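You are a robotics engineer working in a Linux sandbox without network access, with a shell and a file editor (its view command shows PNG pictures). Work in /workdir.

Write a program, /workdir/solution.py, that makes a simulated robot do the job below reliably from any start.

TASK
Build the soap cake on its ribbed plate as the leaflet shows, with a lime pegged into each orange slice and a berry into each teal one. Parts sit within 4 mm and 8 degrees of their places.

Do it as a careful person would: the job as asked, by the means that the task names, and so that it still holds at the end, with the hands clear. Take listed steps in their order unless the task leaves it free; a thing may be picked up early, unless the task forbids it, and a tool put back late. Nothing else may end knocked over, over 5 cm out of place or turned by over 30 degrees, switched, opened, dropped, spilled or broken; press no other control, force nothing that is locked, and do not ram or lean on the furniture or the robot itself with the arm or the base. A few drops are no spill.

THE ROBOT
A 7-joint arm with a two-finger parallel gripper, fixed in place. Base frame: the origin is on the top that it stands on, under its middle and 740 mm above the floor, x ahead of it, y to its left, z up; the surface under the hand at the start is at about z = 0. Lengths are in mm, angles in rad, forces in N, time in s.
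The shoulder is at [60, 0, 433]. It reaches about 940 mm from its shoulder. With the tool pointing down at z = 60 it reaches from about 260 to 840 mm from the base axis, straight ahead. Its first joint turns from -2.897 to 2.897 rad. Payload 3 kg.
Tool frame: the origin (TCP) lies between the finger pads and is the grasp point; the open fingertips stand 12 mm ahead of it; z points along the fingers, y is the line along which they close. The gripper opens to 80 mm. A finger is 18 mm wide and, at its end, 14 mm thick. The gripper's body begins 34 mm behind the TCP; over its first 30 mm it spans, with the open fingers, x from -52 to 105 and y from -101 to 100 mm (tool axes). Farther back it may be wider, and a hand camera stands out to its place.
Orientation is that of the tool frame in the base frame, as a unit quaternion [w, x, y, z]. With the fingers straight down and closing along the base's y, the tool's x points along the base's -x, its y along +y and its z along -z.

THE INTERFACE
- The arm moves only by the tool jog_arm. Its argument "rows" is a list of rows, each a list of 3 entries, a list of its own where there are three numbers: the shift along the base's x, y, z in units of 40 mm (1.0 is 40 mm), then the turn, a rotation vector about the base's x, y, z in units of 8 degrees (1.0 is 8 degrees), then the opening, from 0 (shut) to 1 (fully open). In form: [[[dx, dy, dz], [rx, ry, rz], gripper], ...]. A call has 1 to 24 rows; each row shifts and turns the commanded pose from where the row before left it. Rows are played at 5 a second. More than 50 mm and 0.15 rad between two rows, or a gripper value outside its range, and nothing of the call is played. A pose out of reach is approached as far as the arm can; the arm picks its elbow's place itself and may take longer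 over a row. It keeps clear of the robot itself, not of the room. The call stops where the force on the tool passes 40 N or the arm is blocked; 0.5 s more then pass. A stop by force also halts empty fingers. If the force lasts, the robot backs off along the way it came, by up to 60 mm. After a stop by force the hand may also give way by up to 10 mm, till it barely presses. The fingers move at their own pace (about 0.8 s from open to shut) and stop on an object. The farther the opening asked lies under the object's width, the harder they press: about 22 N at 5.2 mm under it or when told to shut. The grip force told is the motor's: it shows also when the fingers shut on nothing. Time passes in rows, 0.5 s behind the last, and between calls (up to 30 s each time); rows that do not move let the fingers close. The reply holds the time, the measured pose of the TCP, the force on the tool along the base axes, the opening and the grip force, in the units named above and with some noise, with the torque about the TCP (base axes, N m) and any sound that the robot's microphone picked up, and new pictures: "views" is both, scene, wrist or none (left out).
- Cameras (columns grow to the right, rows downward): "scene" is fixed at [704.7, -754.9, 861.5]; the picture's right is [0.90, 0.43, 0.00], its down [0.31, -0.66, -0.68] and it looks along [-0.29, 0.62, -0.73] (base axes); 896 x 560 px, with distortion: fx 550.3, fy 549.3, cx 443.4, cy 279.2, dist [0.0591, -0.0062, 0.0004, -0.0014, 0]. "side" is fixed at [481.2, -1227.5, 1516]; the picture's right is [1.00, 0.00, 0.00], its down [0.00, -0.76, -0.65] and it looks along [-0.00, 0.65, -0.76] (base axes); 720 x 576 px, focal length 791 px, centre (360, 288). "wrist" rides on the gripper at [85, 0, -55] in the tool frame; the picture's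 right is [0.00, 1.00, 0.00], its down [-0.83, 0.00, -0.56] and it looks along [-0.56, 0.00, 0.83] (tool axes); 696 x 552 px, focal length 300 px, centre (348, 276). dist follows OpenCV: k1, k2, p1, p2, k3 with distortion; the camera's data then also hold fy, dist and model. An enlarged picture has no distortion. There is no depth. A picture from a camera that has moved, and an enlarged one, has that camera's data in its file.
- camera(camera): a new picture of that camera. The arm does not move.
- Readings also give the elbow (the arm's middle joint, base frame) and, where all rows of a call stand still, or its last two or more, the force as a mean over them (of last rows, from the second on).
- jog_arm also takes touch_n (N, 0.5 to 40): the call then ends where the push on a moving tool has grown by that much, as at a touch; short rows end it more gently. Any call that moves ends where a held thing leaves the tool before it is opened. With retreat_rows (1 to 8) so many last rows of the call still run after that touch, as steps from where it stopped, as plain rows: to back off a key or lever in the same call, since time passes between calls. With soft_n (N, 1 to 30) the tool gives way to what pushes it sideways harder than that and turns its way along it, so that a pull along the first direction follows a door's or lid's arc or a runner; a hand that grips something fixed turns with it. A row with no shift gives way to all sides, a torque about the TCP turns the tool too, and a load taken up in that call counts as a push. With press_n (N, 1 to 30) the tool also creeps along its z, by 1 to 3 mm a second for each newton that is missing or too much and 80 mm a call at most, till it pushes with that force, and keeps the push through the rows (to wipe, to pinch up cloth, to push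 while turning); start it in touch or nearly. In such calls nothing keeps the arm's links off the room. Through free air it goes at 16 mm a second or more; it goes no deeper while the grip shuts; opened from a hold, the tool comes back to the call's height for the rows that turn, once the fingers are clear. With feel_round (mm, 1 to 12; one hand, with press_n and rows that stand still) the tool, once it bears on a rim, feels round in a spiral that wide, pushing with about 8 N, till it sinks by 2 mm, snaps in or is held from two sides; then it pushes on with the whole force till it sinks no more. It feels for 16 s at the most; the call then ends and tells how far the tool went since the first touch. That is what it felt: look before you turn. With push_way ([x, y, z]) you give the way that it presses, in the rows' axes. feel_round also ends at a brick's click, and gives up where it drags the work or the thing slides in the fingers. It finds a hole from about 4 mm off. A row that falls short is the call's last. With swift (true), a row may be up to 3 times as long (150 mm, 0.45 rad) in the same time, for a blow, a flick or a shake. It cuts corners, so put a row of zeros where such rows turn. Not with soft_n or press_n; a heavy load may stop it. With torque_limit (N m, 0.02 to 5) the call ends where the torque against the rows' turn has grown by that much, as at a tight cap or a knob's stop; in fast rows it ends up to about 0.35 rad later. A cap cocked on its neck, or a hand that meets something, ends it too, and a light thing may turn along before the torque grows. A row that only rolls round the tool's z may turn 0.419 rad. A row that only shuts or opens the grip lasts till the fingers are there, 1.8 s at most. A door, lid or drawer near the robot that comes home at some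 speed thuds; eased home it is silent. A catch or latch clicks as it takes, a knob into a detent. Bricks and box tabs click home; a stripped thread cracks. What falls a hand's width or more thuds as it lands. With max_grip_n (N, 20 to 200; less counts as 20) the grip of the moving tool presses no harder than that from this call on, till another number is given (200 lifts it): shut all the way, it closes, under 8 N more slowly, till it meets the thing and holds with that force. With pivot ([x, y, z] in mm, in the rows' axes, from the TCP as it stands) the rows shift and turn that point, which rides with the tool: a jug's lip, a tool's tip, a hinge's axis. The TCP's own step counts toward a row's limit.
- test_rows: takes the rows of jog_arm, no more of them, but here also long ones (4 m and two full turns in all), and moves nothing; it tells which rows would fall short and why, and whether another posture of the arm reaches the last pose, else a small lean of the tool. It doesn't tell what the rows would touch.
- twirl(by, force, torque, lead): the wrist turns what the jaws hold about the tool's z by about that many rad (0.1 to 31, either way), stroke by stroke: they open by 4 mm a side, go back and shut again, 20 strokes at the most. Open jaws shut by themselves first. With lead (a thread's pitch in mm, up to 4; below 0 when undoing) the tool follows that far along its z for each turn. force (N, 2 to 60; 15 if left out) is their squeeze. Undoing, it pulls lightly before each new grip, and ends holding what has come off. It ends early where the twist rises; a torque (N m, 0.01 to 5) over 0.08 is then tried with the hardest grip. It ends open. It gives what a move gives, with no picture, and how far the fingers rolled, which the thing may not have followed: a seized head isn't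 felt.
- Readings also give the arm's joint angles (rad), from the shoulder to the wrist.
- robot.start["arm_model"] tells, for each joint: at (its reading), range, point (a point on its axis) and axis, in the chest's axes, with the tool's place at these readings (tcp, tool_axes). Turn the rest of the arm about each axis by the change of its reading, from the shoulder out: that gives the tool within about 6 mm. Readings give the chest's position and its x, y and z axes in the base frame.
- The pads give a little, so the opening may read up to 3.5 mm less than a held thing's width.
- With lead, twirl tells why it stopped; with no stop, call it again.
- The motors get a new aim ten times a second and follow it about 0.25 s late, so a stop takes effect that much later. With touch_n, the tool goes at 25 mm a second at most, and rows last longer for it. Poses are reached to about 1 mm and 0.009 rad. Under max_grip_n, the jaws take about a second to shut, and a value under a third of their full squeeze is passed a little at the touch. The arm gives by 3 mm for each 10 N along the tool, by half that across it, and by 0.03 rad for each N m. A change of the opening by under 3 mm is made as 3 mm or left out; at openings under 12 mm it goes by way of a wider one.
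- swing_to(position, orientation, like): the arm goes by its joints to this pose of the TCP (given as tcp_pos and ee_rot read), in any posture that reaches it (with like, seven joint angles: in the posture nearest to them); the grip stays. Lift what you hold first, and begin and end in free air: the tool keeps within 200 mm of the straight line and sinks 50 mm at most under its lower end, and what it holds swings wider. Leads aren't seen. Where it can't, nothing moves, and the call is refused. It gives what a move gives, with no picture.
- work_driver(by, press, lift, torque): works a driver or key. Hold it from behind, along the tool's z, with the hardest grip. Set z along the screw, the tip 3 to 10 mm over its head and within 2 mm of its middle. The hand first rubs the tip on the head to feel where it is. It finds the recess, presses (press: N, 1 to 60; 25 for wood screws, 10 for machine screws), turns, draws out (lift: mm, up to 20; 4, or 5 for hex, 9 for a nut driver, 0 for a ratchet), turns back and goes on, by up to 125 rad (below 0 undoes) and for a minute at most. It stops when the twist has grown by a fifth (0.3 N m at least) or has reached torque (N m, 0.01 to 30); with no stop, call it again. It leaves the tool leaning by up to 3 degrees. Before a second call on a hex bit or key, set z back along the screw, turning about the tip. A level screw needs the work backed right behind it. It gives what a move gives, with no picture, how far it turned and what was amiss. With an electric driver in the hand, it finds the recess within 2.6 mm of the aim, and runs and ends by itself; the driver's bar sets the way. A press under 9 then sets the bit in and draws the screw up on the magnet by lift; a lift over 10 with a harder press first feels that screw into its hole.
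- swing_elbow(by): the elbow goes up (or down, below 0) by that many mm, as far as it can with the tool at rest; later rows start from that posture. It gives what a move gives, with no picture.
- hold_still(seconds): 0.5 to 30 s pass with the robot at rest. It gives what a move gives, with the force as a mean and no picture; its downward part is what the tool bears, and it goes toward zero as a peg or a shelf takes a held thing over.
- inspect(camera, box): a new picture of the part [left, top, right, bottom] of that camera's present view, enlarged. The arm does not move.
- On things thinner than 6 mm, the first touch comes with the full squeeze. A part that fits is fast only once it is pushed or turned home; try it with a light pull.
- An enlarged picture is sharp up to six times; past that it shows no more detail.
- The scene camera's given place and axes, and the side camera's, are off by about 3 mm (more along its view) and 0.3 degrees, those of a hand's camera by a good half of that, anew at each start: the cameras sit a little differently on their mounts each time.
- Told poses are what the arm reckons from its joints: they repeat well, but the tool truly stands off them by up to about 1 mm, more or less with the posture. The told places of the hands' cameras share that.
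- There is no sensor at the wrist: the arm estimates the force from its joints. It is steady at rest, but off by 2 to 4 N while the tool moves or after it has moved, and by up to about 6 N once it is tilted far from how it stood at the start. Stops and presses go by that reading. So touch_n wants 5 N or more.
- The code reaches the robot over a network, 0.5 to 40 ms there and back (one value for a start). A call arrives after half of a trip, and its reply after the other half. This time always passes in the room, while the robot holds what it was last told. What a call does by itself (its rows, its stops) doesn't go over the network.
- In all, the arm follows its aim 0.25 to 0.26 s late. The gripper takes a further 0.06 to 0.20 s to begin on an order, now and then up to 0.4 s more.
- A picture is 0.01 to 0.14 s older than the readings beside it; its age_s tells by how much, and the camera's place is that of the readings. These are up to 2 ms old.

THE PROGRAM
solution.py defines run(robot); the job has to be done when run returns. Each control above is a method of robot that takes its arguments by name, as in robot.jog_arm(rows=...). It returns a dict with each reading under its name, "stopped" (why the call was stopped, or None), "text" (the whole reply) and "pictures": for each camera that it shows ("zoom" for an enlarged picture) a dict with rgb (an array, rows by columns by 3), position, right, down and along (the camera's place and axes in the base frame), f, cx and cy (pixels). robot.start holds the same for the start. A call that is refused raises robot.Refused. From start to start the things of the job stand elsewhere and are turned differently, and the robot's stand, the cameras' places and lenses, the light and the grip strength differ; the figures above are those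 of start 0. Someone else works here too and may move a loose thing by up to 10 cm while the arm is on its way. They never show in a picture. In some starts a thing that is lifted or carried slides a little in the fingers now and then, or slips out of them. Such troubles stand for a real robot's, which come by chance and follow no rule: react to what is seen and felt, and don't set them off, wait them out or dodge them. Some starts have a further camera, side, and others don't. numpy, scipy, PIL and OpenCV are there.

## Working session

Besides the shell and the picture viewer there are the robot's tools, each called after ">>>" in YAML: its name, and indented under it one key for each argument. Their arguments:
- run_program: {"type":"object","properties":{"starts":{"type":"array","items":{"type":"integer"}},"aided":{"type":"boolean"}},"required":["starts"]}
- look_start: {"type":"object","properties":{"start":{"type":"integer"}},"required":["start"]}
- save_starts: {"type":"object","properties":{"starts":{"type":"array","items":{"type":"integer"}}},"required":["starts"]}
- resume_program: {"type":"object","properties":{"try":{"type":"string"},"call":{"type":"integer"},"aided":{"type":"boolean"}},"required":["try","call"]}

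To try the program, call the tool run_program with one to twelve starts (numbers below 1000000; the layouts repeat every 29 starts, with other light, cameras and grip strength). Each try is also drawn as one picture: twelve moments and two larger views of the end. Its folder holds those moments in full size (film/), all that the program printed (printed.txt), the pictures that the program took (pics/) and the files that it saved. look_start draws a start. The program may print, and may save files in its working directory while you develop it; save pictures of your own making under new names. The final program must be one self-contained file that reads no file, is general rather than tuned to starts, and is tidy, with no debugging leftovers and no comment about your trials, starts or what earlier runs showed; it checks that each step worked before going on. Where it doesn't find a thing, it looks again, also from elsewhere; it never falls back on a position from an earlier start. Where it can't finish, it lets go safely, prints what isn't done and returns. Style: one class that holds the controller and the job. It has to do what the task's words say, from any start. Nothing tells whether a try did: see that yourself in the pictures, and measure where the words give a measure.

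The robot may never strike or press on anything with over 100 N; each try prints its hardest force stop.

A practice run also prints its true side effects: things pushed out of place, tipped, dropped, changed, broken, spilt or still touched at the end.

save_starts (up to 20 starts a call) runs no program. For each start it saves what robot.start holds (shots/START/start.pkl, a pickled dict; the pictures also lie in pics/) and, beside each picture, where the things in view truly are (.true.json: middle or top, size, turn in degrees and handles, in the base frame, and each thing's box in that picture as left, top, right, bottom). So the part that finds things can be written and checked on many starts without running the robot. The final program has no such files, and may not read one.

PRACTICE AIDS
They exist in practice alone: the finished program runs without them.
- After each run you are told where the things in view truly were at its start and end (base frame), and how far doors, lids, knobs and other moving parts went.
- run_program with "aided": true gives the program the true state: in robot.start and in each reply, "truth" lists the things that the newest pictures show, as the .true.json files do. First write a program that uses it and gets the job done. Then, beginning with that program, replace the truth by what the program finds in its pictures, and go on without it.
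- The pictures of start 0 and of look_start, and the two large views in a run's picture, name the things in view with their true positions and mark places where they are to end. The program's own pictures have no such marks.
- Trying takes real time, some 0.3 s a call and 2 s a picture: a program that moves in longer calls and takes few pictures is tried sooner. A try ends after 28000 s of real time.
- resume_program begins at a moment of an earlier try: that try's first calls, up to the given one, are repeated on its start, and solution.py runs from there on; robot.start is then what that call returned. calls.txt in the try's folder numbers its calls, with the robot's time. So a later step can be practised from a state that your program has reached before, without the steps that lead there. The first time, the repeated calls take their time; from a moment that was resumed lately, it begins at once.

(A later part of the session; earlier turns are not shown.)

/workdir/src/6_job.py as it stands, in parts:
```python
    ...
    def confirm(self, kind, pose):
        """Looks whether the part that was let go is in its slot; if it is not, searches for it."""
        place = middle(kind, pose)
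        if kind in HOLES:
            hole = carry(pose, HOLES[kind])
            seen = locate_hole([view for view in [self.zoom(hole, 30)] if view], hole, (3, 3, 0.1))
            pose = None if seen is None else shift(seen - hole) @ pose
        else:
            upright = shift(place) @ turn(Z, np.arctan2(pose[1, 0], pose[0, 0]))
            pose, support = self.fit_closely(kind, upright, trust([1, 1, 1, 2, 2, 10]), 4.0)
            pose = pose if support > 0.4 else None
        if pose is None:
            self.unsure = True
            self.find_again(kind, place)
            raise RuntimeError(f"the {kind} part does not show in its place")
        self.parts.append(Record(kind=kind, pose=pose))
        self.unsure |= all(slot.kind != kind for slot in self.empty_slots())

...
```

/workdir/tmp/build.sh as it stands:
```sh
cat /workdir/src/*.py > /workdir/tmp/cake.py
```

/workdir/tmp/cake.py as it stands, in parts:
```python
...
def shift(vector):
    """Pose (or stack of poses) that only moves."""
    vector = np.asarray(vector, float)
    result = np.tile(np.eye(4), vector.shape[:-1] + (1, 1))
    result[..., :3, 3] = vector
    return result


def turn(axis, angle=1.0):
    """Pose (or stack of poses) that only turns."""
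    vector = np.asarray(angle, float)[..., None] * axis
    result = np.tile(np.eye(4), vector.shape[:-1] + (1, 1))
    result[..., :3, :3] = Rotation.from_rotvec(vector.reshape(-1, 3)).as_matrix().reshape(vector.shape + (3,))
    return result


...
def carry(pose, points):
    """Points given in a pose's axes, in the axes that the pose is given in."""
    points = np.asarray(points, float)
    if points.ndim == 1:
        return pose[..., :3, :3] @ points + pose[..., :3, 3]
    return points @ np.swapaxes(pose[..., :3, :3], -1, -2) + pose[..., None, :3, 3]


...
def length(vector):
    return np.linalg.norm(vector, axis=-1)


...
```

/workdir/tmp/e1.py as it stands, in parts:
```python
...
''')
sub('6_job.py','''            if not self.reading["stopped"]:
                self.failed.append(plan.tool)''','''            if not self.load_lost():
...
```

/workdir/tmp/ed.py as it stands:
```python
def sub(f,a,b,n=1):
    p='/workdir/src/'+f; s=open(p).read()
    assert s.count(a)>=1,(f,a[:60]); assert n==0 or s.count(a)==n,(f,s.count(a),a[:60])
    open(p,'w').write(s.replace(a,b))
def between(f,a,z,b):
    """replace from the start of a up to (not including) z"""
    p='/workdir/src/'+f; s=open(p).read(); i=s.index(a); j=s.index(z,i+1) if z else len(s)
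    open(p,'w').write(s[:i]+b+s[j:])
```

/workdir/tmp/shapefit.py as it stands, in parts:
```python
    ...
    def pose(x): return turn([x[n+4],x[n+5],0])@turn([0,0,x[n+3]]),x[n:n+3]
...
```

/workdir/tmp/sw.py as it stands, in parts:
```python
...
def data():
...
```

View /workdir/tmp/m0.png

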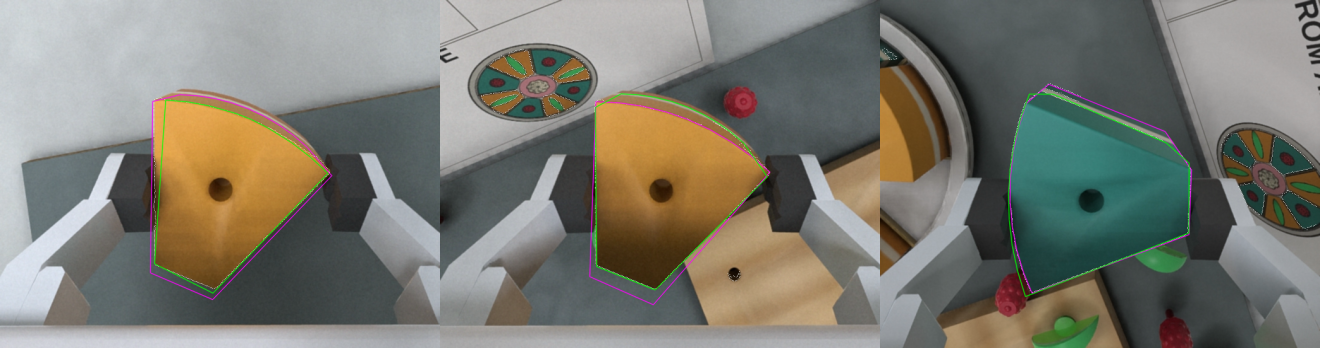

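>>> run_program:
  starts: [193,194,195,196,197,198,199,200,201,202,203,204]

```text
start 193: the program ran to its end; ended at 1337 s after 1043 calls; force stops 0; side effects: none; picture: runs/034_start193/film.png
truly, at the start (base frame, mm): lemongrass soap slice middle [538.0, 247.0, 29.0], turned 135.0 degrees; pegged soap lime middle [371.0, 172.0, 16.0], turned -62.0 degrees; mint soap slice middle [528.0, 378.0, 20.0], turned 130.0 degrees; soap berry middle [270.0, 78.0, 17.0], turned 100.0 degrees; lemongrass soap slice middle [876.0, 188.0, 29.0], turned 169.0 degrees; pegged soap lime middle [209.0, -186.0, 25.0], turned -19.0 degrees; mint soap slice middle [449.0, 470.0, 20.0], turned -54.0 degrees; soap berry middle [489.0, -130.0, 26.0], turned 147.0 degrees; lemongrass soap slice middle [768.0, 347.0, 29.0], turned -57.0 degrees; pegged soap lime middle [472.0, -77.0, 16.0], turned 140.0 degrees; mint soap slice middle [609.0, 2.0, 29.0], turned -171.0 degrees; soap berry middle [274.0, -236.0, 26.0], turned 139.0 degrees; lemongrass soap slice middle [603.0, 182.0, 29.0], turned 135.0 degrees; pegged soap lime middle [537.0, -67.0, 25.0], turned -171.0 degrees; mint soap slice middle [667.0, 246.0, 29.0], turned 135.0 degrees; soap berry middle [429.0, -175.0, 26.0], turned 137.0 degrees
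truly, at the end (base frame, mm): lemongrass soap slice middle [427.0, 47.0, 45.0], turned -135.0 degrees; pegged soap lime middle [507.0, 45.0, 69.0], turned 45.0 degrees; mint soap slice middle [410.0, 86.0, 45.0], turned -180.0 degrees; soap berry middle [465.0, 28.0, 70.0], turned 122.0 degrees; lemongrass soap slice middle [505.0, 47.0, 45.0], turned -45.0 degrees; pegged soap lime middle [424.0, 127.0, 69.0], turned 46.0 degrees; mint soap slice middle [465.0, 30.0, 45.0], turned -90.0 degrees; soap berry middle [524.0, 85.0, 70.0], turned 162.0 degrees; lemongrass soap slice middle [426.0, 125.0, 45.0], turned 135.0 degrees; pegged soap lime middle [507.0, 129.0, 69.0], turned -45.0 degrees; mint soap slice middle [522.0, 86.0, 45.0], turned 0.0 degrees; soap berry middle [407.0, 86.0, 70.0], turned 151.0 degrees; lemongrass soap slice middle [505.0, 126.0, 45.0], turned 46.0 degrees; pegged soap lime middle [425.0, 45.0, 69.0], turned -45.0 degrees; mint soap slice middle [466.0, 142.0, 45.0], turned 90.0 degrees; soap berry middle [466.0, 145.0, 70.0], turned -141.0 degrees
353MB 955s 15 setbacks; The cake is complete.

start 194: the program ran to its end; ended at 1243 s after 965 calls; force stops 0; side effects: none; picture: runs/034_start194/film.png
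truly, at the start (base frame, mm): lemongrass soap slice middle [312.0, 223.0, 20.0], turned -100.0 degrees; pegged soap lime middle [235.0, 6.0, 25.0], turned -101.0 degrees; mint soap slice middle [585.0, 334.0, 29.0], turned -141.0 degrees; soap berry middle [287.0, 91.0, 17.0], turned -178.0 degrees; lemongrass soap slice middle [805.0, 158.0, 29.0], turned 75.0 degrees; pegged soap lime middle [161.0, -130.0, 25.0], turned -131.0 degrees; mint soap slice middle [683.0, 480.0, 26.0], turned 31.0 degrees; soap berry middle [550.0, -99.0, 26.0], turned -28.0 degrees; lemongrass soap slice middle [887.0, 211.0, 29.0], turned 170.0 degrees; pegged soap lime middle [327.0, -88.0, 29.0], turned -135.0 degrees; mint soap slice middle [705.0, 79.0, 29.0], turned -67.0 degrees; soap berry middle [256.0, -174.0, 26.0], turned 33.0 degrees; lemongrass soap slice middle [586.0, 201.0, 29.0], turned -33.0 degrees; pegged soap lime middle [494.0, -85.0, 25.0], turned -146.0 degrees; mint soap slice middle [666.0, 246.0, 29.0], turned 135.0 degrees; soap berry middle [635.0, -23.0, 26.0], turned -33.0 degrees
truly, at the end (base frame, mm): lemongrass soap slice middle [426.0, 127.0, 45.0], turned 134.0 degrees; pegged soap lime middle [506.0, 44.0, 69.0], turned 45.0 degrees; mint soap slice middle [409.0, 87.0, 45.0], turned 179.0 degrees; soap berry middle [405.0, 87.0, 70.0], turned -131.0 degrees; lemongrass soap slice middle [504.0, 46.0, 45.0], turned -45.0 degrees; pegged soap lime middle [424.0, 129.0, 69.0], turned -135.0 degrees; mint soap slice middle [464.0, 30.0, 45.0], turned -90.0 degrees; soap berry middle [466.0, 144.0, 70.0], turned 72.0 degrees; lemongrass soap slice middle [505.0, 125.0, 45.0], turned 45.0 degrees; pegged soap lime middle [424.0, 46.0, 69.0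], turned -45.0 degrees; mint soap slice middle [521.0, 85.0, 45.0], turned 0.0 degrees; soap berry middle [463.0, 27.0, 70.0], turned 58.0 degrees; lemongrass soap slice middle [425.0, 47.0, 45.0], turned -136.0 degrees; pegged soap lime middle [507.0, 128.0, 69.0], turned -45.0 degrees; mint soap slice middle [465.0, 141.0, 45.0], turned 90.0 degrees; soap berry middle [523.0, 85.0, 70.0], turned 1.0 degrees
375MB 931s 14 setbacks; The cake is complete.

start 195: the program ran to its end; ended at 1709 s after 1352 calls; force stops 0; side effects: none; picture: runs/034_start195/film.png
truly, at the start (base frame, mm): lemongrass soap slice middle [346.0, 239.0, 20.0], turned 48.0 degrees; pegged soap lime middle [167.0, -37.0, 16.0], turned 78.0 degrees; mint soap slice middle [456.0, 446.0, 20.0], turned -50.0 degrees; soap berry middle [293.0, 148.0, 17.0], turned -37.0 degrees; lemongrass soap slice middle [754.0, 177.0, 29.0], turned 146.0 degrees; pegged soap lime middle [246.0, 62.0, 8.0], turned 155.0 degrees; mint soap slice middle [601.0, 284.0, 29.0], turned 151.0 degrees; soap berry middle [501.0, -67.0, 26.0], turned -9.0 degrees; lemongrass soap slice middle [840.0, 333.0, 25.0], turned 171.0 degrees; pegged soap lime middle [506.0, -144.0, 25.0], turned 97.0 degrees; mint soap slice middle [605.0, -18.0, 29.0], turned 32.0 degrees; soap berry middle [385.0, -211.0, 26.0], turned 114.0 degrees; lemongrass soap slice middle [645.0, 157.0, 29.0], turned 49.0 degrees; pegged soap lime middle [473.0, -131.0, 16.0], turned -68.0 degrees; mint soap slice middle [667.0, 246.0, 29.0], turned 135.0 degrees; soap berry middle [404.0, -3.0, 26.0], turned -96.0 degrees
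truly, at the end (base frame, mm): lemongrass soap slice middle [506.0, 46.0, 45.0], turned -45.0 degrees; pegged soap lime middle [424.0, 127.0, 69.0], turned -135.0 degrees; mint soap slice middle [466.0, 31.0, 45.0], turned -90.0 degrees; soap berry middle [523.0, 87.0, 70.0], turned -65.0 degrees; lemongrass soap slice middle [426.0, 126.0, 45.0], turned 135.0 degrees; pegged soap lime middle [424.0, 47.0, 69.0], turned 135.0 degrees; mint soap slice middle [410.0, 87.0, 45.0], turned -180.0 degrees; soap berry middle [467.0, 28.0, 70.0], turned 81.0 degrees; lemongrass soap slice middle [505.0, 126.0, 45.0], turned 45.0 degrees; pegged soap lime middle [508.0, 44.0, 69.0], turned -135.0 degrees; mint soap slice middle [521.0, 87.0, 45.0], turned 1.0 degrees; soap berry middle [408.0, 87.0, 70.0], turned -146.0 degrees; lemongrass soap slice middle [426.0, 47.0, 45.0], turned -134.0 degrees; pegged soap lime middle [507.0, 128.0, 69.0], turned 134.0 degrees; mint soap slice middle [465.0, 143.0, 45.0], turned 90.0 degrees; soap berry middle [465.0, 145.0, 70.0], turned -54.0 degrees
365MB 1226s 20 setbacks; The cake is complete.

start 196: the program ran to its end; ended at 1356 s after 1085 calls; force stops 0; side effects: none; picture: runs/034_start196/film.png
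truly, at the start (base frame, mm): lemongrass soap slice middle [551.0, 233.0, 29.0], turned -42.0 degrees; pegged soap lime middle [356.0, 26.0, 16.0], turned -39.0 degrees; mint soap slice middle [732.0, 439.0, 25.0], turned -79.0 degrees; soap berry middle [199.0, -127.0, 26.0], turned 128.0 degrees; lemongrass soap slice middle [880.0, 240.0, 29.0], turned 152.0 degrees; pegged soap lime middle [214.0, 6.0, 14.0], turned -44.0 degrees; mint soap slice middle [605.0, 413.0, 27.0], turned -168.0 degrees; soap berry middle [486.0, -152.0, 26.0], turned 69.0 degrees; lemongrass soap slice middle [802.0, 154.0, 29.0], turned -44.0 degrees; pegged soap lime middle [327.0, -88.0, 29.0], turned -135.0 degrees; mint soap slice middle [697.0, 125.0, 29.0], turned 172.0 degrees; soap berry middle [378.0, -208.0, 26.0], turned -78.0 degrees; lemongrass soap slice middle [648.0, 219.0, 29.0], turned 49.0 degrees; pegged soap lime middle [430.0, -59.0, 25.0], turned 24.0 degrees; mint soap slice middle [718.0, 271.0, 29.0], turned 149.0 degrees; soap berry middle [505.0, -93.0, 26.0], turned -98.0 degrees
truly, at the end (base frame, mm): lemongrass soap slice middle [426.0, 47.0, 45.0], turned -136.0 degrees; pegged soap lime middle [424.0, 45.0, 69.0], turned -45.0 degrees; mint soap slice middle [465.0, 142.0, 45.0], turned 90.0 degrees; soap berry middle [466.0, 28.0, 70.0], turned -135.0 degrees; lemongrass soap slice middle [504.0, 48.0, 45.0], turned -45.0 degrees; pegged soap lime middle [506.0, 127.0, 69.0], turned -45.0 degrees; mint soap slice middle [410.0, 86.0, 45.0], turned -180.0 degrees; soap berry middle [408.0, 85.0, 70.0], turned 128.0 degrees; lemongrass soap slice middle [426.0, 125.0, 45.0], turned 135.0 degrees; pegged soap lime middle [425.0, 127.0, 69.0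], turned -135.0 degrees; mint soap slice middle [521.0, 87.0, 45.0], turned 0.0 degrees; soap berry middle [465.0, 144.0, 70.0], turned 20.0 degrees; lemongrass soap slice middle [504.0, 125.0, 45.0], turned 45.0 degrees; pegged soap lime middle [506.0, 46.0, 69.0], turned 44.0 degrees; mint soap slice middle [466.0, 30.0, 45.0], turned -90.0 degrees; soap berry middle [523.0, 86.0, 70.0], turned -94.0 degrees
362MB 1000s 14 setbacks; The cake is complete.

start 197: the program ran to its end; ended at 1691 s after 1343 calls; force stops 0; side effects: none; picture: runs/034_start197/film.png
truly, at the start (base frame, mm): lemongrass soap slice middle [450.0, 277.0, 23.0], turned -140.0 degrees; pegged soap lime middle [235.0, 8.0, 25.0], turned -123.0 degrees; mint soap slice middle [375.0, 205.0, 23.0], turned -116.0 degrees; soap berry middle [228.0, 101.0, 9.0], turned 43.0 degrees; lemongrass soap slice middle [767.0, 216.0, 29.0], turned 135.0 degrees; pegged soap lime middle [236.0, -76.0, 25.0], turned -127.0 degrees; mint soap slice middle [592.0, 399.0, 26.0], turned 27.0 degrees; soap berry middle [641.0, -19.0, 26.0], turned -124.0 degrees; lemongrass soap slice middle [812.0, 397.0, 29.0], turned 12.0 degrees; pegged soap lime middle [532.0, -60.0, 25.0], turned -129.0 degrees; mint soap slice middle [703.0, 152.0, 29.0], turned 135.0 degrees; soap berry middle [322.0, -92.0, 30.0], turned -135.0 degrees; lemongrass soap slice middle [676.0, 254.0, 29.0], turned -97.0 degrees; pegged soap lime middle [440.0, 28.0, 16.0], turned 134.0 degrees; mint soap slice middle [823.0, 165.0, 29.0], turned 123.0 degrees; soap berry middle [488.0, -163.0, 26.0], turned 110.0 degrees
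truly, at the end (base frame, mm): lemongrass soap slice middle [461.0, 162.0, 45.0], turned 135.0 degrees; pegged soap lime middle [460.0, 164.0, 69.0], turned -135.0 degrees; mint soap slice middle [500.0, 178.0, 45.0], turned 90.0 degrees; soap berry middle [501.0, 63.0, 70.0], turned 160.0 degrees; lemongrass soap slice middle [460.0, 83.0, 45.0], turned -135.0 degrees; pegged soap lime middle [543.0, 80.0, 69.0], turned -135.0 degrees; mint soap slice middle [500.0, 65.0, 45.0], turned -90.0 degrees; soap berry middle [442.0, 122.0, 70.0], turned -88.0 degrees; lemongrass soap slice middle [540.0, 162.0, 45.0], turned 45.0 degrees; pegged soap lime middle [459.0, 81.0, 69.0], turned -45.0 degrees; mint soap slice middle [444.0, 122.0, 45.0], turned -179.0 degrees; soap berry middle [558.0, 122.0, 70.0], turned -115.0 degrees; lemongrass soap slice middle [541.0, 82.0, 45.0], turned -45.0 degrees; pegged soap lime middle [542.0, 164.0, 69.0], turned -45.0 degrees; mint soap slice middle [555.0, 122.0, 45.0], turned 0.0 degrees; soap berry middle [500.0, 181.0, 70.0], turned 158.0 degrees
355MB 1178s 17 setbacks; The cake is complete.

start 198: the program ran to its end; ended at 1311 s after 1724 calls; force stops 0; side effects: none; picture: runs/034_start198/film.png
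truly, at the start (base frame, mm): lemongrass soap slice middle [205.0, 355.0, 29.0], turned -180.0 degrees; pegged soap lime middle [166.0, -6.0, 25.0], turned 15.0 degrees; mint soap slice middle [174.0, 437.0, 29.0], turned 2.0 degrees; soap berry middle [177.0, -97.0, 26.0], turned 36.0 degrees; lemongrass soap slice middle [467.0, 531.0, 29.0], turned 2.0 degrees; pegged soap lime middle [257.0, -144.0, 25.0], turned -158.0 degrees; mint soap slice middle [172.0, 592.0, 29.0], turned -35.0 degrees; soap berry middle [442.0, 287.0, 26.0], turned 174.0 degrees; lemongrass soap slice middle [311.0, 488.0, 29.0], turned -6.0 degrees; pegged soap lime middle [391.0, 65.0, 25.0], turned 73.0 degrees; mint soap slice middle [432.0, 403.0, 29.0], turned -72.0 degrees; soap berry middle [456.0, -46.0, 26.0], turned -88.0 degrees; lemongrass soap slice middle [285.0, 347.0, 29.0], turned 57.0 degrees; pegged soap lime middle [423.0, 222.0, 25.0], turned -179.0 degrees; mint soap slice middle [316.0, 632.0, 24.0], turned -7.0 degrees; soap berry middle [443.0, -2.0, 26.0], turned 151.0 degrees
truly, at the end (base frame, mm): lemongrass soap slice middle [212.0, 190.0, 45.0], turned -180.0 degrees; pegged soap lime middle [166.0, -6.0, 25.0], turned 15.0 degrees; mint soap slice middle [228.0, 150.0, 45.0], turned -135.0 degrees; soap berry middle [177.0, -97.0, 26.0], turned 36.0 degrees; lemongrass soap slice middle [324.0, 191.0, 45.0], turned 0.0 degrees; pegged soap lime middle [269.0, 133.0, 69.0], turned -1.0 degrees; mint soap slice middle [229.0, 230.0, 45.0], turned 135.0 degrees; soap berry middle [442.0, 287.0, 26.0], turned 174.0 degrees; lemongrass soap slice middle [267.0, 247.0, 45.0], turned 89.0 degrees; pegged soap lime middle [267.0, 250.0, 69.0], turned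 180.0 degrees; mint soap slice middle [308.0, 150.0, 45.0], turned -45.0 degrees; soap berry middle [456.0, -46.0, 26.0], turned -88.0 degrees; lemongrass soap slice middle [269.0, 134.0, 45.0], turned -90.0 degrees; pegged soap lime middle [327.0, 191.0, 69.0], turned 90.0 degrees; mint soap slice middle [307.0, 230.0, 45.0], turned 45.0 degrees; soap berry middle [443.0, -2.0, 26.0], turned 151.0 degrees
369MB 919s 11 setbacks; CUT

start 199: the program ran to its end; ended at 1437 s after 1090 calls; force stops 0; side effects: none; picture: runs/034_start199/film.png
truly, at the start (base frame, mm): lemongrass soap slice middle [310.0, -485.0, 24.0], turned -42.0 degrees; pegged soap lime middle [-6.0, -187.0, 16.0], turned 150.0 degrees; mint soap slice middle [244.0, -644.0, 29.0], turned 57.0 degrees; soap berry middle [-42.0, -280.0, 26.0], turned -16.0 degrees; lemongrass soap slice middle [224.0, -815.0, 25.0], turned 138.0 degrees; pegged soap lime middle [93.0, -255.0, 16.0], turned 33.0 degrees; mint soap slice middle [447.0, -476.0, 20.0], turned -110.0 degrees; soap berry middle [-45.0, -587.0, 26.0], turned -8.0 degrees; lemongrass soap slice middle [100.0, -778.0, 29.0], turned 20.0 degrees; pegged soap lime middle [-125.0, -506.0, 25.0], turned -168.0 degrees; mint soap slice middle [47.0, -597.0, 29.0], turned 45.0 degrees; soap berry middle [-300.0, -188.0, 26.0], turned -104.0 degrees; lemongrass soap slice middle [111.0, -544.0, 29.0], turned -37.0 degrees; pegged soap lime middle [-247.0, -354.0, 25.0], turned -135.0 degrees; mint soap slice middle [175.0, -596.0, 29.0], turned 45.0 degrees; soap berry middle [-146.0, -382.0, 26.0], turned -10.0 degrees
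truly, at the end (base frame, mm): lemongrass soap slice middle [55.0, -434.0, 45.0], turned -44.0 degrees; pegged soap lime middle [-27.0, -354.0, 69.0], turned -135.0 degrees; mint soap slice middle [15.0, -451.0, 45.0], turned -90.0 degrees; soap berry middle [73.0, -395.0, 70.0], turned 59.0 degrees; lemongrass soap slice middle [-25.0, -434.0, 45.0], turned -135.0 degrees; pegged soap lime middle [56.0, -353.0, 69.0], turned 135.0 degrees; mint soap slice middle [-41.0, -394.0, 45.0], turned 180.0 degrees; soap berry middle [16.0, -453.0, 70.0], turned -45.0 degrees; lemongrass soap slice middle [-24.0, -355.0, 45.0], turned 135.0 degrees; pegged soap lime middle [-27.0, -435.0, 69.0], turned -45.0 degrees; mint soap slice middle [71.0, -395.0, 45.0], turned 0.0 degrees; soap berry middle [-44.0, -394.0, 70.0], turned -105.0 degrees; lemongrass soap slice middle [55.0, -354.0, 45.0], turned 45.0 degrees; pegged soap lime middle [57.0, -437.0, 69.0], turned 46.0 degrees; mint soap slice middle [15.0, -339.0, 45.0], turned 90.0 degrees; soap berry middle [15.0, -337.0, 70.0], turned 24.0 degrees
371MB 1048s 15 setbacks; The cake is complete.

start 200: the program ran to its end; ended at 1344 s after 1300 calls; force stops 0; side effects: none; picture: runs/034_start200/film.png
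truly, at the start (base frame, mm): lemongrass soap slice middle [515.0, 272.0, 29.0], turned 142.0 degrees; pegged soap lime middle [262.0, 80.0, 16.0], turned 43.0 degrees; mint soap slice middle [438.0, 387.0, 20.0], turned 36.0 degrees; soap berry middle [210.0, 54.0, 17.0], turned -161.0 degrees; lemongrass soap slice middle [784.0, 146.0, 29.0], turned -13.0 degrees; pegged soap lime middle [173.0, -12.0, 16.0], turned 114.0 degrees; mint soap slice middle [695.0, 471.0, 26.0], turned 53.0 degrees; soap berry middle [402.0, -27.0, 26.0], turned 142.0 degrees; lemongrass soap slice middle [749.0, 333.0, 29.0], turned -84.0 degrees; pegged soap lime middle [540.0, -78.0, 25.0], turned -164.0 degrees; mint soap slice middle [620.0, 25.0, 29.0], turned 135.0 degrees; soap berry middle [310.0, -227.0, 26.0], turned -85.0 degrees; lemongrass soap slice middle [603.0, 182.0, 29.0], turned 135.0 degrees; pegged soap lime middle [457.0, -195.0, 25.0], turned -70.0 degrees; mint soap slice middle [667.0, 246.0, 29.0], turned 135.0 degrees; soap berry middle [421.0, -167.0, 26.0], turned -154.0 degrees
truly, at the end (base frame, mm): lemongrass soap slice middle [425.0, 46.0, 45.0], turned -135.0 degrees; pegged soap lime middle [507.0, 45.0, 69.0], turned 45.0 degrees; mint soap slice middle [521.0, 87.0, 45.0], turned 0.0 degrees; soap berry middle [466.0, 28.0, 70.0], turned -13.0 degrees; lemongrass soap slice middle [505.0, 46.0, 45.0], turned -46.0 degrees; pegged soap lime middle [425.0, 127.0, 69.0], turned -135.0 degrees; mint soap slice middle [409.0, 86.0, 45.0], turned -180.0 degrees; soap berry middle [523.0, 87.0, 70.0], turned 106.0 degrees; lemongrass soap slice middle [426.0, 125.0, 45.0], turned 135.0 degrees; pegged soap lime middle [507.0, 128.0, 69.0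], turned -45.0 degrees; mint soap slice middle [465.0, 31.0, 45.0], turned -90.0 degrees; soap berry middle [465.0, 144.0, 70.0], turned -76.0 degrees; lemongrass soap slice middle [505.0, 126.0, 45.0], turned 45.0 degrees; pegged soap lime middle [424.0, 44.0, 69.0], turned 135.0 degrees; mint soap slice middle [465.0, 142.0, 45.0], turned 90.0 degrees; soap berry middle [406.0, 86.0, 70.0], turned -116.0 degrees
367MB 949s 15 setbacks; The cake is complete.

start 201: the program ran to its end; ended at 1707 s after 1381 calls; force stops 0; side effects: none; picture: runs/034_start201/film.png
truly, at the start (base frame, mm): lemongrass soap slice middle [491.0, 343.0, 20.0], turned 52.0 degrees; pegged soap lime middle [427.0, 213.0, 25.0], turned 135.0 degrees; mint soap slice middle [585.0, 286.0, 29.0], turned -42.0 degrees; soap berry middle [200.0, 45.0, 9.0], turned 50.0 degrees; lemongrass soap slice middle [826.0, 172.0, 29.0], turned -135.0 degrees; pegged soap lime middle [182.0, -29.0, 14.0], turned -43.0 degrees; mint soap slice middle [713.0, 414.0, 29.0], turned -136.0 degrees; soap berry middle [593.0, -62.0, 26.0], turned 80.0 degrees; lemongrass soap slice middle [693.0, 222.0, 29.0], turned -154.0 degrees; pegged soap lime middle [477.0, -138.0, 25.0], turned -53.0 degrees; mint soap slice middle [739.0, 109.0, 29.0], turned -143.0 degrees; soap berry middle [267.0, -177.0, 26.0], turned -46.0 degrees; lemongrass soap slice middle [603.0, 182.0, 29.0], turned 135.0 degrees; pegged soap lime middle [518.0, -68.0, 25.0], turned -157.0 degrees; mint soap slice middle [812.0, 349.0, 27.0], turned 70.0 degrees; soap berry middle [581.0, -19.0, 26.0], turned 29.0 degrees
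truly, at the end (base frame, mm): lemongrass soap slice middle [427.0, 47.0, 45.0], turned -134.0 degrees; pegged soap lime middle [425.0, 128.0, 69.0], turned 45.0 degrees; mint soap slice middle [465.0, 31.0, 45.0], turned -90.0 degrees; soap berry middle [525.0, 85.0, 70.0], turned 13.0 degrees; lemongrass soap slice middle [506.0, 125.0, 45.0], turned 45.0 degrees; pegged soap lime middle [508.0, 127.0, 69.0], turned -45.0 degrees; mint soap slice middle [522.0, 86.0, 45.0], turned 0.0 degrees; soap berry middle [407.0, 85.0, 70.0], turned 105.0 degrees; lemongrass soap slice middle [505.0, 46.0, 45.0], turned -45.0 degrees; pegged soap lime middle [507.0, 44.0, 69.0], turned 45.0 degrees; mint soap slice middle [466.0, 142.0, 45.0], turned 90.0 degrees; soap berry middle [465.0, 28.0, 70.0], turned 103.0 degrees; lemongrass soap slice middle [426.0, 127.0, 45.0], turned 135.0 degrees; pegged soap lime middle [425.0, 46.0, 69.0], turned -45.0 degrees; mint soap slice middle [410.0, 86.0, 45.0], turned -180.0 degrees; soap berry middle [465.0, 144.0, 70.0], turned 69.0 degrees
362MB 1248s 21 setbacks; The cake is complete.

start 202: the program ran to its end; ended at 1504 s after 1390 calls; force stops 0; side effects: none; picture: runs/034_start202/film.png
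truly, at the start (base frame, mm): lemongrass soap slice middle [531.0, 378.0, 29.0], turned -175.0 degrees; pegged soap lime middle [195.0, 86.0, 16.0], turned 167.0 degrees; mint soap slice middle [613.0, 558.0, 20.0], turned -77.0 degrees; soap berry middle [274.0, 167.0, 17.0], turned 179.0 degrees; lemongrass soap slice middle [767.0, 287.0, 29.0], turned 135.0 degrees; pegged soap lime middle [221.0, -45.0, 25.0], turned 100.0 degrees; mint soap slice middle [644.0, 435.0, 29.0], turned 39.0 degrees; soap berry middle [507.0, 87.0, 18.0], turned -46.0 degrees; lemongrass soap slice middle [870.0, 257.0, 29.0], turned 124.0 degrees; pegged soap lime middle [542.0, -16.0, 25.0], turned -70.0 degrees; mint soap slice middle [600.0, 86.0, 29.0], turned -162.0 degrees; soap berry middle [379.0, -140.0, 26.0], turned 16.0 degrees; lemongrass soap slice middle [724.0, 195.0, 29.0], turned -61.0 degrees; pegged soap lime middle [509.0, -64.0, 25.0], turned -135.0 degrees; mint soap slice middle [702.0, 352.0, 29.0], turned 135.0 degrees; soap berry middle [415.0, -35.0, 30.0], turned -135.0 degrees
truly, at the end (base frame, mm): lemongrass soap slice middle [461.0, 232.0, 45.0], turned 135.0 degrees; pegged soap lime middle [460.0, 233.0, 69.0], turned -135.0 degrees; mint soap slice middle [500.0, 137.0, 45.0], turned -90.0 degrees; soap berry middle [500.0, 252.0, 70.0], turned -167.0 degrees; lemongrass soap slice middle [460.0, 153.0, 45.0], turned -135.0 degrees; pegged soap lime middle [542.0, 150.0, 69.0], turned -135.0 degrees; mint soap slice middle [557.0, 193.0, 45.0], turned 0.0 degrees; soap berry middle [500.0, 134.0, 70.0], turned 166.0 degrees; lemongrass soap slice middle [541.0, 232.0, 45.0], turned 45.0 degrees; pegged soap lime middle [543.0, 234.0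, 69.0], turned 135.0 degrees; mint soap slice middle [445.0, 192.0, 45.0], turned 180.0 degrees; soap berry middle [560.0, 193.0, 70.0], turned 72.0 degrees; lemongrass soap slice middle [540.0, 153.0, 45.0], turned -45.0 degrees; pegged soap lime middle [459.0, 151.0, 69.0], turned -45.0 degrees; mint soap slice middle [501.0, 248.0, 45.0], turned 90.0 degrees; soap berry middle [442.0, 192.0, 70.0], turned -125.0 degrees
363MB 1039s 14 setbacks; The cake is complete.

start 203: the program ran to its end; ended at 1126 s after 905 calls; force stops 0; side effects: none; picture: runs/034_start203/film.png
truly, at the start (base frame, mm): lemongrass soap slice middle [356.0, -244.0, 20.0], turned -48.0 degrees; pegged soap lime middle [662.0, -393.0, 25.0], turned 97.0 degrees; mint soap slice middle [255.0, 36.0, 29.0], turned -135.0 degrees; soap berry middle [486.0, -264.0, 26.0], turned -119.0 degrees; lemongrass soap slice middle [276.0, 327.0, 20.0], turned -155.0 degrees; pegged soap lime middle [540.0, -380.0, 16.0], turned 126.0 degrees; mint soap slice middle [226.0, -166.0, 20.0], turned -84.0 degrees; soap berry middle [650.0, -9.0, 26.0], turned 175.0 degrees; lemongrass soap slice middle [277.0, 140.0, 29.0], turned -67.0 degrees; pegged soap lime middle [639.0, -115.0, 25.0], turned -31.0 degrees; mint soap slice middle [453.0, 144.0, 29.0], turned 12.0 degrees; soap berry middle [827.0, -177.0, 26.0], turned 0.0 degrees; lemongrass soap slice middle [402.0, 43.0, 29.0], turned -155.0 degrees; pegged soap lime middle [700.0, -83.0, 25.0], turned 70.0 degrees; mint soap slice middle [194.0, 230.0, 26.0], turned 152.0 degrees; soap berry middle [529.0, 38.0, 26.0], turned 38.0 degrees
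truly, at the end (base frame, mm): lemongrass soap slice middle [518.0, -61.0, 45.0], turned 45.0 degrees; pegged soap lime middle [520.0, -142.0, 69.0], turned 45.0 degrees; mint soap slice middle [535.0, -101.0, 45.0], turned 0.0 degrees; soap berry middle [420.0, -101.0, 70.0], turned -118.0 degrees; lemongrass soap slice middle [439.0, -61.0, 45.0], turned 135.0 degrees; pegged soap lime middle [520.0, -58.0, 69.0], turned 134.0 degrees; mint soap slice middle [423.0, -101.0, 45.0], turned 180.0 degrees; soap berry middle [479.0, -158.0, 70.0], turned 65.0 degrees; lemongrass soap slice middle [518.0, -140.0, 45.0], turned -45.0 degrees; pegged soap lime middle [438.0, -141.0, 69.0], turned -45.0 degrees; mint soap slice middle [479.0, -156.0, 45.0], turned -90.0 degrees; soap berry middle [538.0, -101.0, 70.0], turned 179.0 degrees; lemongrass soap slice middle [439.0, -139.0, 45.0], turned -135.0 degrees; pegged soap lime middle [437.0, -60.0, 69.0], turned -135.0 degrees; mint soap slice middle [478.0, -44.0, 45.0], turned 90.0 degrees; soap berry middle [478.0, -41.0, 70.0], turned 56.0 degrees
363MB 834s 11 setbacks; The cake is complete.

start 204: the program ran to its end; ended at 1564 s after 1325 calls; force stops 0; side effects: none; picture: runs/034_start204/film.png
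truly, at the start (base frame, mm): lemongrass soap slice middle [553.0, 213.0, 29.0], turned -68.0 degrees; pegged soap lime middle [175.0, 11.0, 16.0], turned -42.0 degrees; mint soap slice middle [444.0, 281.0, 23.0], turned -107.0 degrees; soap berry middle [201.0, 78.0, 9.0], turned -30.0 degrees; lemongrass soap slice middle [865.0, 212.0, 29.0], turned 43.0 degrees; pegged soap lime middle [173.0, -67.0, 25.0], turned -178.0 degrees; mint soap slice middle [577.0, 405.0, 24.0], turned -98.0 degrees; soap berry middle [409.0, -30.0, 26.0], turned -124.0 degrees; lemongrass soap slice middle [838.0, 332.0, 25.0], turned 155.0 degrees; pegged soap lime middle [483.0, -93.0, 25.0], turned -171.0 degrees; mint soap slice middle [664.0, 134.0, 29.0], turned -123.0 degrees; soap berry middle [368.0, -258.0, 26.0], turned -160.0 degrees; lemongrass soap slice middle [627.0, -15.0, 29.0], turned -45.0 degrees; pegged soap lime middle [533.0, -51.0, 25.0], turned -126.0 degrees; mint soap slice middle [738.0, 176.0, 29.0], turned -128.0 degrees; soap berry middle [496.0, -145.0, 26.0], turned 52.0 degrees
truly, at the end (base frame, mm): lemongrass soap slice middle [426.0, 126.0, 45.0], turned 135.0 degrees; pegged soap lime middle [424.0, 128.0, 69.0], turned 45.0 degrees; mint soap slice middle [465.0, 143.0, 45.0], turned 91.0 degrees; soap berry middle [523.0, 87.0, 70.0], turned -2.0 degrees; lemongrass soap slice middle [425.0, 46.0, 45.0], turned -135.0 degrees; pegged soap lime middle [508.0, 45.0, 69.0], turned -135.0 degrees; mint soap slice middle [465.0, 30.0, 45.0], turned -90.0 degrees; soap berry middle [465.0, 27.0, 70.0], turned -68.0 degrees; lemongrass soap slice middle [506.0, 47.0, 45.0], turned -45.0 degrees; pegged soap lime middle [424.0, 45.0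, 69.0], turned -45.0 degrees; mint soap slice middle [409.0, 87.0, 45.0], turned 180.0 degrees; soap berry middle [466.0, 145.0, 70.0], turned -78.0 degrees; lemongrass soap slice middle [504.0, 127.0, 45.0], turned 45.0 degrees; pegged soap lime middle [506.0, 129.0, 69.0], turned -45.0 degrees; mint soap slice middle [521.0, 87.0, 45.0], turned -1.0 degrees; soap berry middle [406.0, 88.0, 70.0], turned 83.0 degrees
371MB 1127s 18 setbacks; The cake is complete.
```

```bash
cd /workdir; python - <<'E'
import sys; sys.path.insert(0,'/workdir/tmp')
from ed import *
sub('6_job.py','upright = shift(place) @','upright = shift(pose[:3, 3]) @')
E
sh tmp/build.sh; cat runs/034_*/log.txt | grep "###" | cut -c8- | sed 's/\(orange\|teal\)/slice/' | sort | uniq -c | sort -rn; grep -c REFUSED runs/034_*/log.txt | tr '\n' ' '; grep -h "stopped" runs/034_*/log.txt | grep -v "changed by as much" | cut -c1-120
```

```text
     42 ### Setback: the berry part does not show in its place.
     37 ### Setback: the lime part does not show in its place.
     26 ### Setback: the fingers missed the lime part.
     20 ### Setback: the lime part has shifted.
     15 ### Setback: the cream part does not show in its place.
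     12 ### The cake is complete.
      8 ### Setback: the arm cannot go straight down here.
      6 ### Setback: the slice part slid in the fingers.
      5 ### Setback: the slice part slipped out of the fingers.
      4 ### Setback: the fingers missed the slice part.
      3 ### Setback: the lime part slipped out of the fingers.
      3 ### Setback: the berry part does not show where it was.
      3 ### Setback: the berry part does not go into its place.
      3 ### Setback: no grasp for any lime part.
      2 ### Setback: the lime part slid in the fingers.
      2 ### Setback: the cream part slid in the fingers.
      2 ### Setback: the core part slipped out of the fingers.
      1 ### Setback: the slice part does not show where it was.
      1 ### Setback: the fingers missed the berry part.
      1 ### Setback: the core part slid in the fingers.
runs/034_start193/log.txt:0 runs/034_start194/log.txt:1 runs/034_start195/log.txt:37 runs/034_start196/log.txt:1 runs/034_start197/log.txt:3 runs/034_start198/log.txt:621 runs/034_start199/log.txt:1 runs/034_start200/log.txt:205 runs/034_start201/log.txt:35 runs/034_start202/log.txt:200 runs/034_start203/log.txt:3 runs/034_start204/log.txt:64    534   stopped jog_arm stopped in row 7: the held thing left the tool; the commanded pose is now the measured one [-0.
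   590   stopped jog_arm stopped in row 5: the held thing left the tool; the commanded pose is now the measured one [-0.
   789   stopped jog_arm stopped in row 1: the held thing left the tool; the commanded pose is now the measured one [-0.
   837   stopped jog_arm stopped in row 1: the held thing left the tool; the commanded pose is now the measured one [0.2
   930   stopped jog_arm stopped in row 1: the held thing left the tool; the commanded pose is now the measured one [0.7
   993   stopped jog_arm stopped in row 6: the held thing left the tool; the commanded pose is now the measured one [1.8
   331   stopped jog_arm stopped in row 6: the held thing left the tool; the commanded pose is now the measured one [-0.
   662   stopped swing_to the held thing left the tool; the commanded pose is now the measured one [-1.8, -0.9, 1.3]
   166   stopped jog_arm stopped in row 7: the held thing left the tool; the commanded pose is now the measured one [-0.
   478   stopped jog_arm stopped in row 6: the held thing left the tool; the commanded pose is now the measured one [-0.
```

```bash
cd /workdir; for s in 193 194 195 196 197 198 199 200 201 202 203 204; do echo -n "$s: "; grep "###" runs/034_start$s/log.txt | grep -v "not show in its\|complete" | sed 's/.*Setback: //; s/the //; s/ part//' | uniq -c | awk '{$1=$1};1' | tr '\n' ';'; echo; done; grep -n REFUSED runs/034_start202/log.txt | awk 'NR%14==1' | cut -c1-12,62-200
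```

```text
193: 1 fingers missed the orange.;1 lime has shifted.;1 fingers missed the lime.;1 lime slid in the fingers.;1 lime has shifted.;1 fingers missed the lime.;
194: 3 teal slid in the fingers.;1 arm cannot go straight down here.;1 lime has shifted.;1 fingers missed the lime.;
195: 1 orange slid in the fingers.;2 core slipped out of the fingers.;1 lime has shifted.;1 fingers missed the lime.;2 arm cannot go straight down here.;1 berry does not show where it was.;1 cream slid in the fingers.;
196: 1 core slid in the fingers.;1 lime slid in the fingers.;1 lime has shifted.;1 fingers missed the lime.;
197: 2 lime slipped out of the fingers.;2 fingers missed the lime.;1 lime slipped out of the fingers.;1 lime has shifted.;1 fingers missed the lime.;1 lime has shifted.;1 fingers missed the lime.;
198: 2 orange slipped out of the fingers.;1 teal slipped out of the fingers.;1 lime has shifted.;1 fingers missed the lime.;3 no grasp for any lime.;
199: 1 orange slipped out of the fingers.;1 teal slipped out of the fingers.;1 lime has shifted.;1 fingers missed the lime.;1 lime has shifted.;1 fingers missed the lime.;1 lime has shifted.;1 fingers missed the lime.;1 fingers missed the berry.;
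200: 1 lime has shifted.;1 fingers missed the lime.;1 lime has shifted.;1 fingers missed the lime.;1 arm cannot go straight down here.;1 lime has shifted.;1 fingers missed the lime.;1 arm cannot go straight down here.;
201: 1 orange does not show where it was.;1 teal slid in the fingers.;2 arm cannot go straight down here.;2 fingers missed the lime.;1 lime has shifted.;1 fingers missed the lime.;3 berry does not go into its place.;1 berry does not show where it was.;1 cream slid in the fingers.;
202: 1 fingers missed the orange.;1 lime has shifted.;1 fingers missed the lime.;1 arm cannot go straight down here.;1 lime has shifted.;1 fingers missed the lime.;
203: 1 fingers missed the orange.;1 lime has shifted.;1 fingers missed the lime.;
204: 1 orange slid in the fingers.;1 fingers missed the orange.;1 lime has shifted.;3 fingers missed the lime.;1 lime has shifted.;1 fingers missed the lime.;1 berry does not show where it was.;
1:    84   Rved [-1.72, 1.34, 2.22, 2.75, -0.72, 1.67, -2.02] [-1.63, 1.08, 1.49, 2.91, -1.32, 1.14, -1.98]
15:    91   oved [-1.76, 0.62, 1.79, 2.94, -0.89, 0.8, -2.22] [-1.73, 0.74, 1.71, 2.93, -1.0, 0.89, -2.16]
29:    98   oved [-1.79, 0.56, 1.81, 2.97, -0.83, 0.72, -2.31] [-1.39, 1.07, 1.49, 2.87, -1.32, 1.17, -2.17]
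43:   104   oved [-1.62, 0.61, 1.77, 2.94, -0.87, 0.79, -2.42] [-1.53, 0.81, 1.65, 2.91, -1.07, 0.95, -2.29]
57:   109   oved [-1.56, 0.57, 1.76, 2.94, -0.85, 0.76, -2.48] [-1.48, 0.81, 1.63, 2.91, -1.09, 0.96, -2.31]
71:   114   oved [-1.44, 0.55, 1.76, 2.94, -0.87, 0.76, -2.57] [-1.41, 0.61, 1.73, 2.93, -0.92, 0.82, -2.54]
85:   121   oved [-1.37, 0.56, 1.75, 2.94, -0.89, 0.77, -2.63] [-1.28, 0.81, 1.63, 2.9, -1.11, 0.98, -2.5]
99:   126   oved [-1.31, 0.53, 1.8, 2.95, -0.87, 0.78, -2.74] [-1.2, 0.8, 1.64, 2.92, -1.12, 1.0, -2.6]
113:   132  moved [-1.27, 0.52, 1.84, 2.96, -0.88, 0.78, -2.82] [-1.16, 0.78, 1.67, 2.93, -1.12, 0.98, -2.69]
127:   137  moved [-1.29, 0.5, 1.88, 2.97, -0.87, 0.74, -2.87] [-1.37, 0.59, 1.85, 2.97, -0.93, 0.83, -2.84]
141:   146  moved [-1.94, 0.68, 1.91, 2.96, -0.94, 0.93, -2.86] [-1.94, 0.94, 1.77, 2.94, -1.13, 1.16, -2.74]
155:   152  moved [-2.11, 0.7, 1.95, 2.96, -0.94, 0.96, -2.87] [-2.0, 0.94, 1.78, 2.93, -1.13, 1.16, -2.74]
169:   158  moved [-2.22, 0.76, 1.88, 2.93, -0.97, 0.99, -2.72] [-2.18, 0.87, 1.82, 2.92, -1.05, 1.08, -2.66]
183:   163  moved [-2.25, 0.76, 1.86, 2.92, -0.97, 0.98, -2.67] [-2.2, 0.88, 1.79, 2.9, -1.06, 1.09, -2.6]
197:   205  moved [-1.22, 0.54, 1.74, 2.89, -0.99, 0.56, -3.26] [-1.2, 0.64, 1.71, 2.88, -1.09, 0.65, -3.2]
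```

```bash
cd /workdir; sed -n 1,16p runs/034_start202/log.txt | cut -c1-7,62-200; cd tmp; cat > sw4.py <<'E'
from sw import *
A,R=data()
def frames(J):
    q=np.moveaxis(np.asarray(J,float),-1,0); F={}
    F['0']=np.broadcast_to(shift(SHOULDER),q[0].shape+(4,4)); F['1']=shift(SHOULDER)@turn(Z,q[0]); F['2']=F['1']@turn(Y,q[1]); F['3']=F['2']@turn(Z,q[2])
    F['4']=F['3']@shift([82.5,0,316])@turn(Y,q[3])@shift([-82.5,0,384]); F['5']=F['4']@turn(Z,q[4]); F['6']=F['5']@turn(Y,q[5]); F['7']=F['6']@shift([-88,0,107])@turn(Z,q[6])
    return F
RS=np.array([r[0] for r in R]); short=np.abs(RS[:,0]-RS[:,1]).max(1)<.3; RS=RS[short]
keep=[]
for v in RS:
    if not any(np.abs(v-k)[:,1:].max()<.06 for k in keep): keep.append(v)
RS=np.array(keep); print(len(A),len(RS))
acc=np.r_[A[:,2],A[:,0]]; acc=acc[acc[:,3]>2.5]
FA,FR=frames(acc),frames(RS)
left=np.ones(len(RS),bool); rng=np.random.default_rng(0)
for it in range(4):
    best=(-1,)
    for a in '0123':
        for b in '567':
            MA=np.linalg.inv(FA[a])@FA[b]; MR=np.linalg.inv(FR[a])@FR[b]
            def score(x):
                da=length(carry(MA,x[3:])-x[:3]); th=np.partition(da,3)[3]; dr=length(carry(MR[left],x[3:])-x[:3]).min(1)
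                return (1/(1+np.exp((dr-th)/2))).sum()-max(th-200,0),th
            X0=rng.uniform(-100,100,(60,6)); X0[:,2]=rng.uniform(-350 if a in'01' else -50,60 if a in '01' else 250,60)
            x=max(X0,key=lambda x:score(x)[0]); s=score(x)
            for sg in np.geomspace(40,4,200):
                y=x+rng.normal(0,sg,6); y[[0,1,3,4,5]]=np.clip(y[[0,1,3,4,5]],-130,130); t=score(y)
                if t[0]>s[0]: x,s=y,t
            if it==0: print(a,b,x.round(),np.round(s))
            if s[0]>best[0]: best=(s[0],a,b,x,s[1],MR)
    _,a,b,x,th,MR=best; hit=length(carry(MR,x[3:])-x[:3]).min(1)<th; print('PICK',a,b,x.round(),round(th),(hit&left).sum(),'of',left.sum()); left&=~hit
print(RS[left][::max(1,left.sum()//12)].reshape(-1,14))
E
python sw4.py 2>/dev/null
```

```text
    84 d [-1.72, 1.34, 2.22, 2.75, -0.72, 1.67, -2.02] [-1.63, 1.08, 1.49, 2.91, -1.32, 1.14, -1.98]
    85 d [-1.67, 1.22, 1.85, 2.83, -1.03, 1.41, -2.0] [-1.63, 1.08, 1.49, 2.91, -1.32, 1.14, -1.98]
    85 d [-1.67, 1.22, 1.85, 2.83, -1.03, 1.41, -2.0] [-1.65, 1.15, 1.67, 2.87, -1.18, 1.28, -1.99]
    86 d [-1.66, 1.2, 1.76, 2.85, -1.11, 1.36, -1.99] [-1.65, 1.15, 1.67, 2.87, -1.18, 1.28, -1.99]
    88 d [-1.73, 0.8, 1.79, 2.9, -0.95, 0.98, -2.14] [-1.63, 1.08, 1.49, 2.91, -1.32, 1.14, -1.98]
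    88 d [-1.73, 0.8, 1.79, 2.9, -0.95, 0.98, -2.14] [-1.68, 0.94, 1.64, 2.9, -1.14, 1.06, -2.06]
    88 d [-1.73, 0.8, 1.79, 2.9, -0.95, 0.98, -2.14] [-1.7, 0.87, 1.71, 2.9, -1.05, 1.02, -2.1]
    88 d [-1.73, 0.8, 1.79, 2.9, -0.95, 0.98, -2.14] [-1.72, 0.83, 1.75, 2.9, -1.0, 1.0, -2.12]
    89 d [-1.74, 0.8, 1.77, 2.91, -0.97, 0.97, -2.15] [-1.7, 0.87, 1.71, 2.9, -1.05, 1.02, -2.1]
    90 d [-1.76, 0.68, 1.8, 2.92, -0.88, 0.87, -2.21] [-1.68, 0.94, 1.64, 2.9, -1.14, 1.06, -2.06]
    90 d [-1.76, 0.68, 1.8, 2.92, -0.88, 0.87, -2.21] [-1.72, 0.81, 1.72, 2.91, -1.01, 0.97, -2.13]
    90 d [-1.76, 0.68, 1.79, 2.93, -0.9, 0.86, -2.21] [-1.68, 0.94, 1.64, 2.9, -1.14, 1.06, -2.06]
    91 d [-1.76, 0.62, 1.79, 2.94, -0.89, 0.8, -2.22] [-1.63, 1.08, 1.49, 2.91, -1.32, 1.14, -1.98]
    91 d [-1.76, 0.62, 1.79, 2.94, -0.89, 0.8, -2.22] [-1.69, 0.85, 1.64, 2.93, -1.11, 0.97, -2.1]
    91 d [-1.76, 0.62, 1.79, 2.94, -0.89, 0.8, -2.22] [-1.73, 0.74, 1.71, 2.93, -1.0, 0.89, -2.16]
    91 d [-1.76, 0.62, 1.79, 2.94, -0.89, 0.8, -2.22] [-1.74, 0.68, 1.75, 2.94, -0.94, 0.84, -2.19]
9686 375
0 5 [ 73.  33.  63. -42. 130. -27.] [81. 98.]
0 6 [117.  95.  14. -33. 130.   3.] [67. 49.]
0 7 [  75.  100. -187.   65.    2.   78.] [30. 65.]
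1 5 [   1. -117.    3.   18.   69. -113.] [48. 80.]
1 6 [ -72.  -45. -124.  -23.  -48.   75.] [ 33. 148.]
1 7 [ -48.  130.  -11.   76.   62. -130.] [ 32. 119.]
2 5 [-18. 107. -94.  -4. 108.  35.] [226.  96.]
2 6 [-30.  95. 119.   5. 101.  -2.] [177. 192.]
2 7 [ 74. 130.  96.  52. -13.  35.] [ 27. 199.]
3 5 [130. -39.  93.  78.  45.  40.] [136. 196.]
3 6 [130.  -8. 153.  18.  39.  -2.] [ 93. 202.]
3 7 [ 129. -126. -171.   24.   60.  -14.] [ 29. 103.]
PICK 2 5 [-18. 107. -94.  -4. 108.  35.] 96 237 of 375
PICK 2 6 [  16.  -78.  -33.   84. -107.   67.] 40 32 of 138
PICK 2 6 [   3. -100.  -32.   33.  101.   -3.] 71 51 of 106
PICK 0 5 [  81.  105.  161. -121.  -60. -130.] 88 20 of 55
[[ 0.71  0.67 -0.95  2.76 -1.9  -0.45 -0.99  0.83  0.73 -0.95  2.83 -2.06 -0.45 -0.93]
 [-0.35  0.62  0.14  2.75 -1.1   0.4   1.24 -0.36  0.65  0.12  2.81 -1.16  0.35  1.28]
 [ 2.36  0.87 -1.66  2.81  0.8   0.66  0.6   2.48  0.92 -1.73  2.81  0.84  0.64  0.76]
 [-0.47  0.28  1.07  2.94 -0.65  0.52 -3.23 -0.55  0.33  1.13  2.93 -0.74  0.54 -3.2 ]
 [ 1.12 -0.26 -0.87  2.96 -1.02  0.33  0.45  1.25 -0.35 -1.04  2.96 -1.11  0.41  0.51]
 [ 2.4   0.45 -1.1   2.02  0.42  1.03  1.74  2.53  0.52 -1.24  2.    0.52  1.05  1.83]
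 [ 2.38  0.61 -1.19  2.96  1.15  0.36 -1.5   2.44  0.71 -1.22  2.96  1.22  0.59 -1.62]
 [ 0.08 -0.74  0.53  2.96  0.38  1.23 -0.17 -0.07 -0.68  0.72  2.96  0.49  1.15 -0.24]
 [ 0.1  -0.67  1.12  2.95  0.68  0.82  1.51  0.13 -0.65  1.15  2.95  0.68  0.77  1.77]
 [-2.06  0.65  1.87  2.96 -0.84  0.83 -2.3  -2.02  0.72  1.83  2.95 -0.9   0.89 -2.28]
 [-1.63  0.87  1.97  2.96 -0.96  1.57  0.12 -1.6   0.94  1.93  2.95 -1.    1.63  0.15]
 [ 2.31  0.92 -1.42  2.88  0.06  0.48 -1.42  2.4   0.99 -1.48  2.88  0.11  0.43 -1.51]
 [ 2.3   1.08 -1.28  2.82  0.05  0.23 -1.32  2.51  1.03 -1.56  2.9   0.08  0.35 -1.52]
 [ 2.3   1.08 -1.28  2.82  0.05  0.23 -1.32  2.35  1.07 -1.35  2.84  0.06  0.26 -1.37]
 [ 1.21 -0.62 -1.37  2.91 -1.01  1.02 -3.11  1.09 -0.6  -1.42  2.89 -1.09  0.92 -3.24]
 [ 0.77  0.7  -0.94  2.79 -2.01 -0.44 -0.92  0.84  0.74 -0.96  2.83 -2.06 -0.46 -0.93]
 [ 2.3   1.01 -1.57  2.82  0.57  0.47  0.42  2.5   1.2  -1.71  2.81  0.63  0.36  0.41]
 [-2.05  0.99  1.79  2.94 -0.86  1.38 -2.44 -1.97  1.04  1.77  2.93 -0.9   1.44 -2.44]]
```

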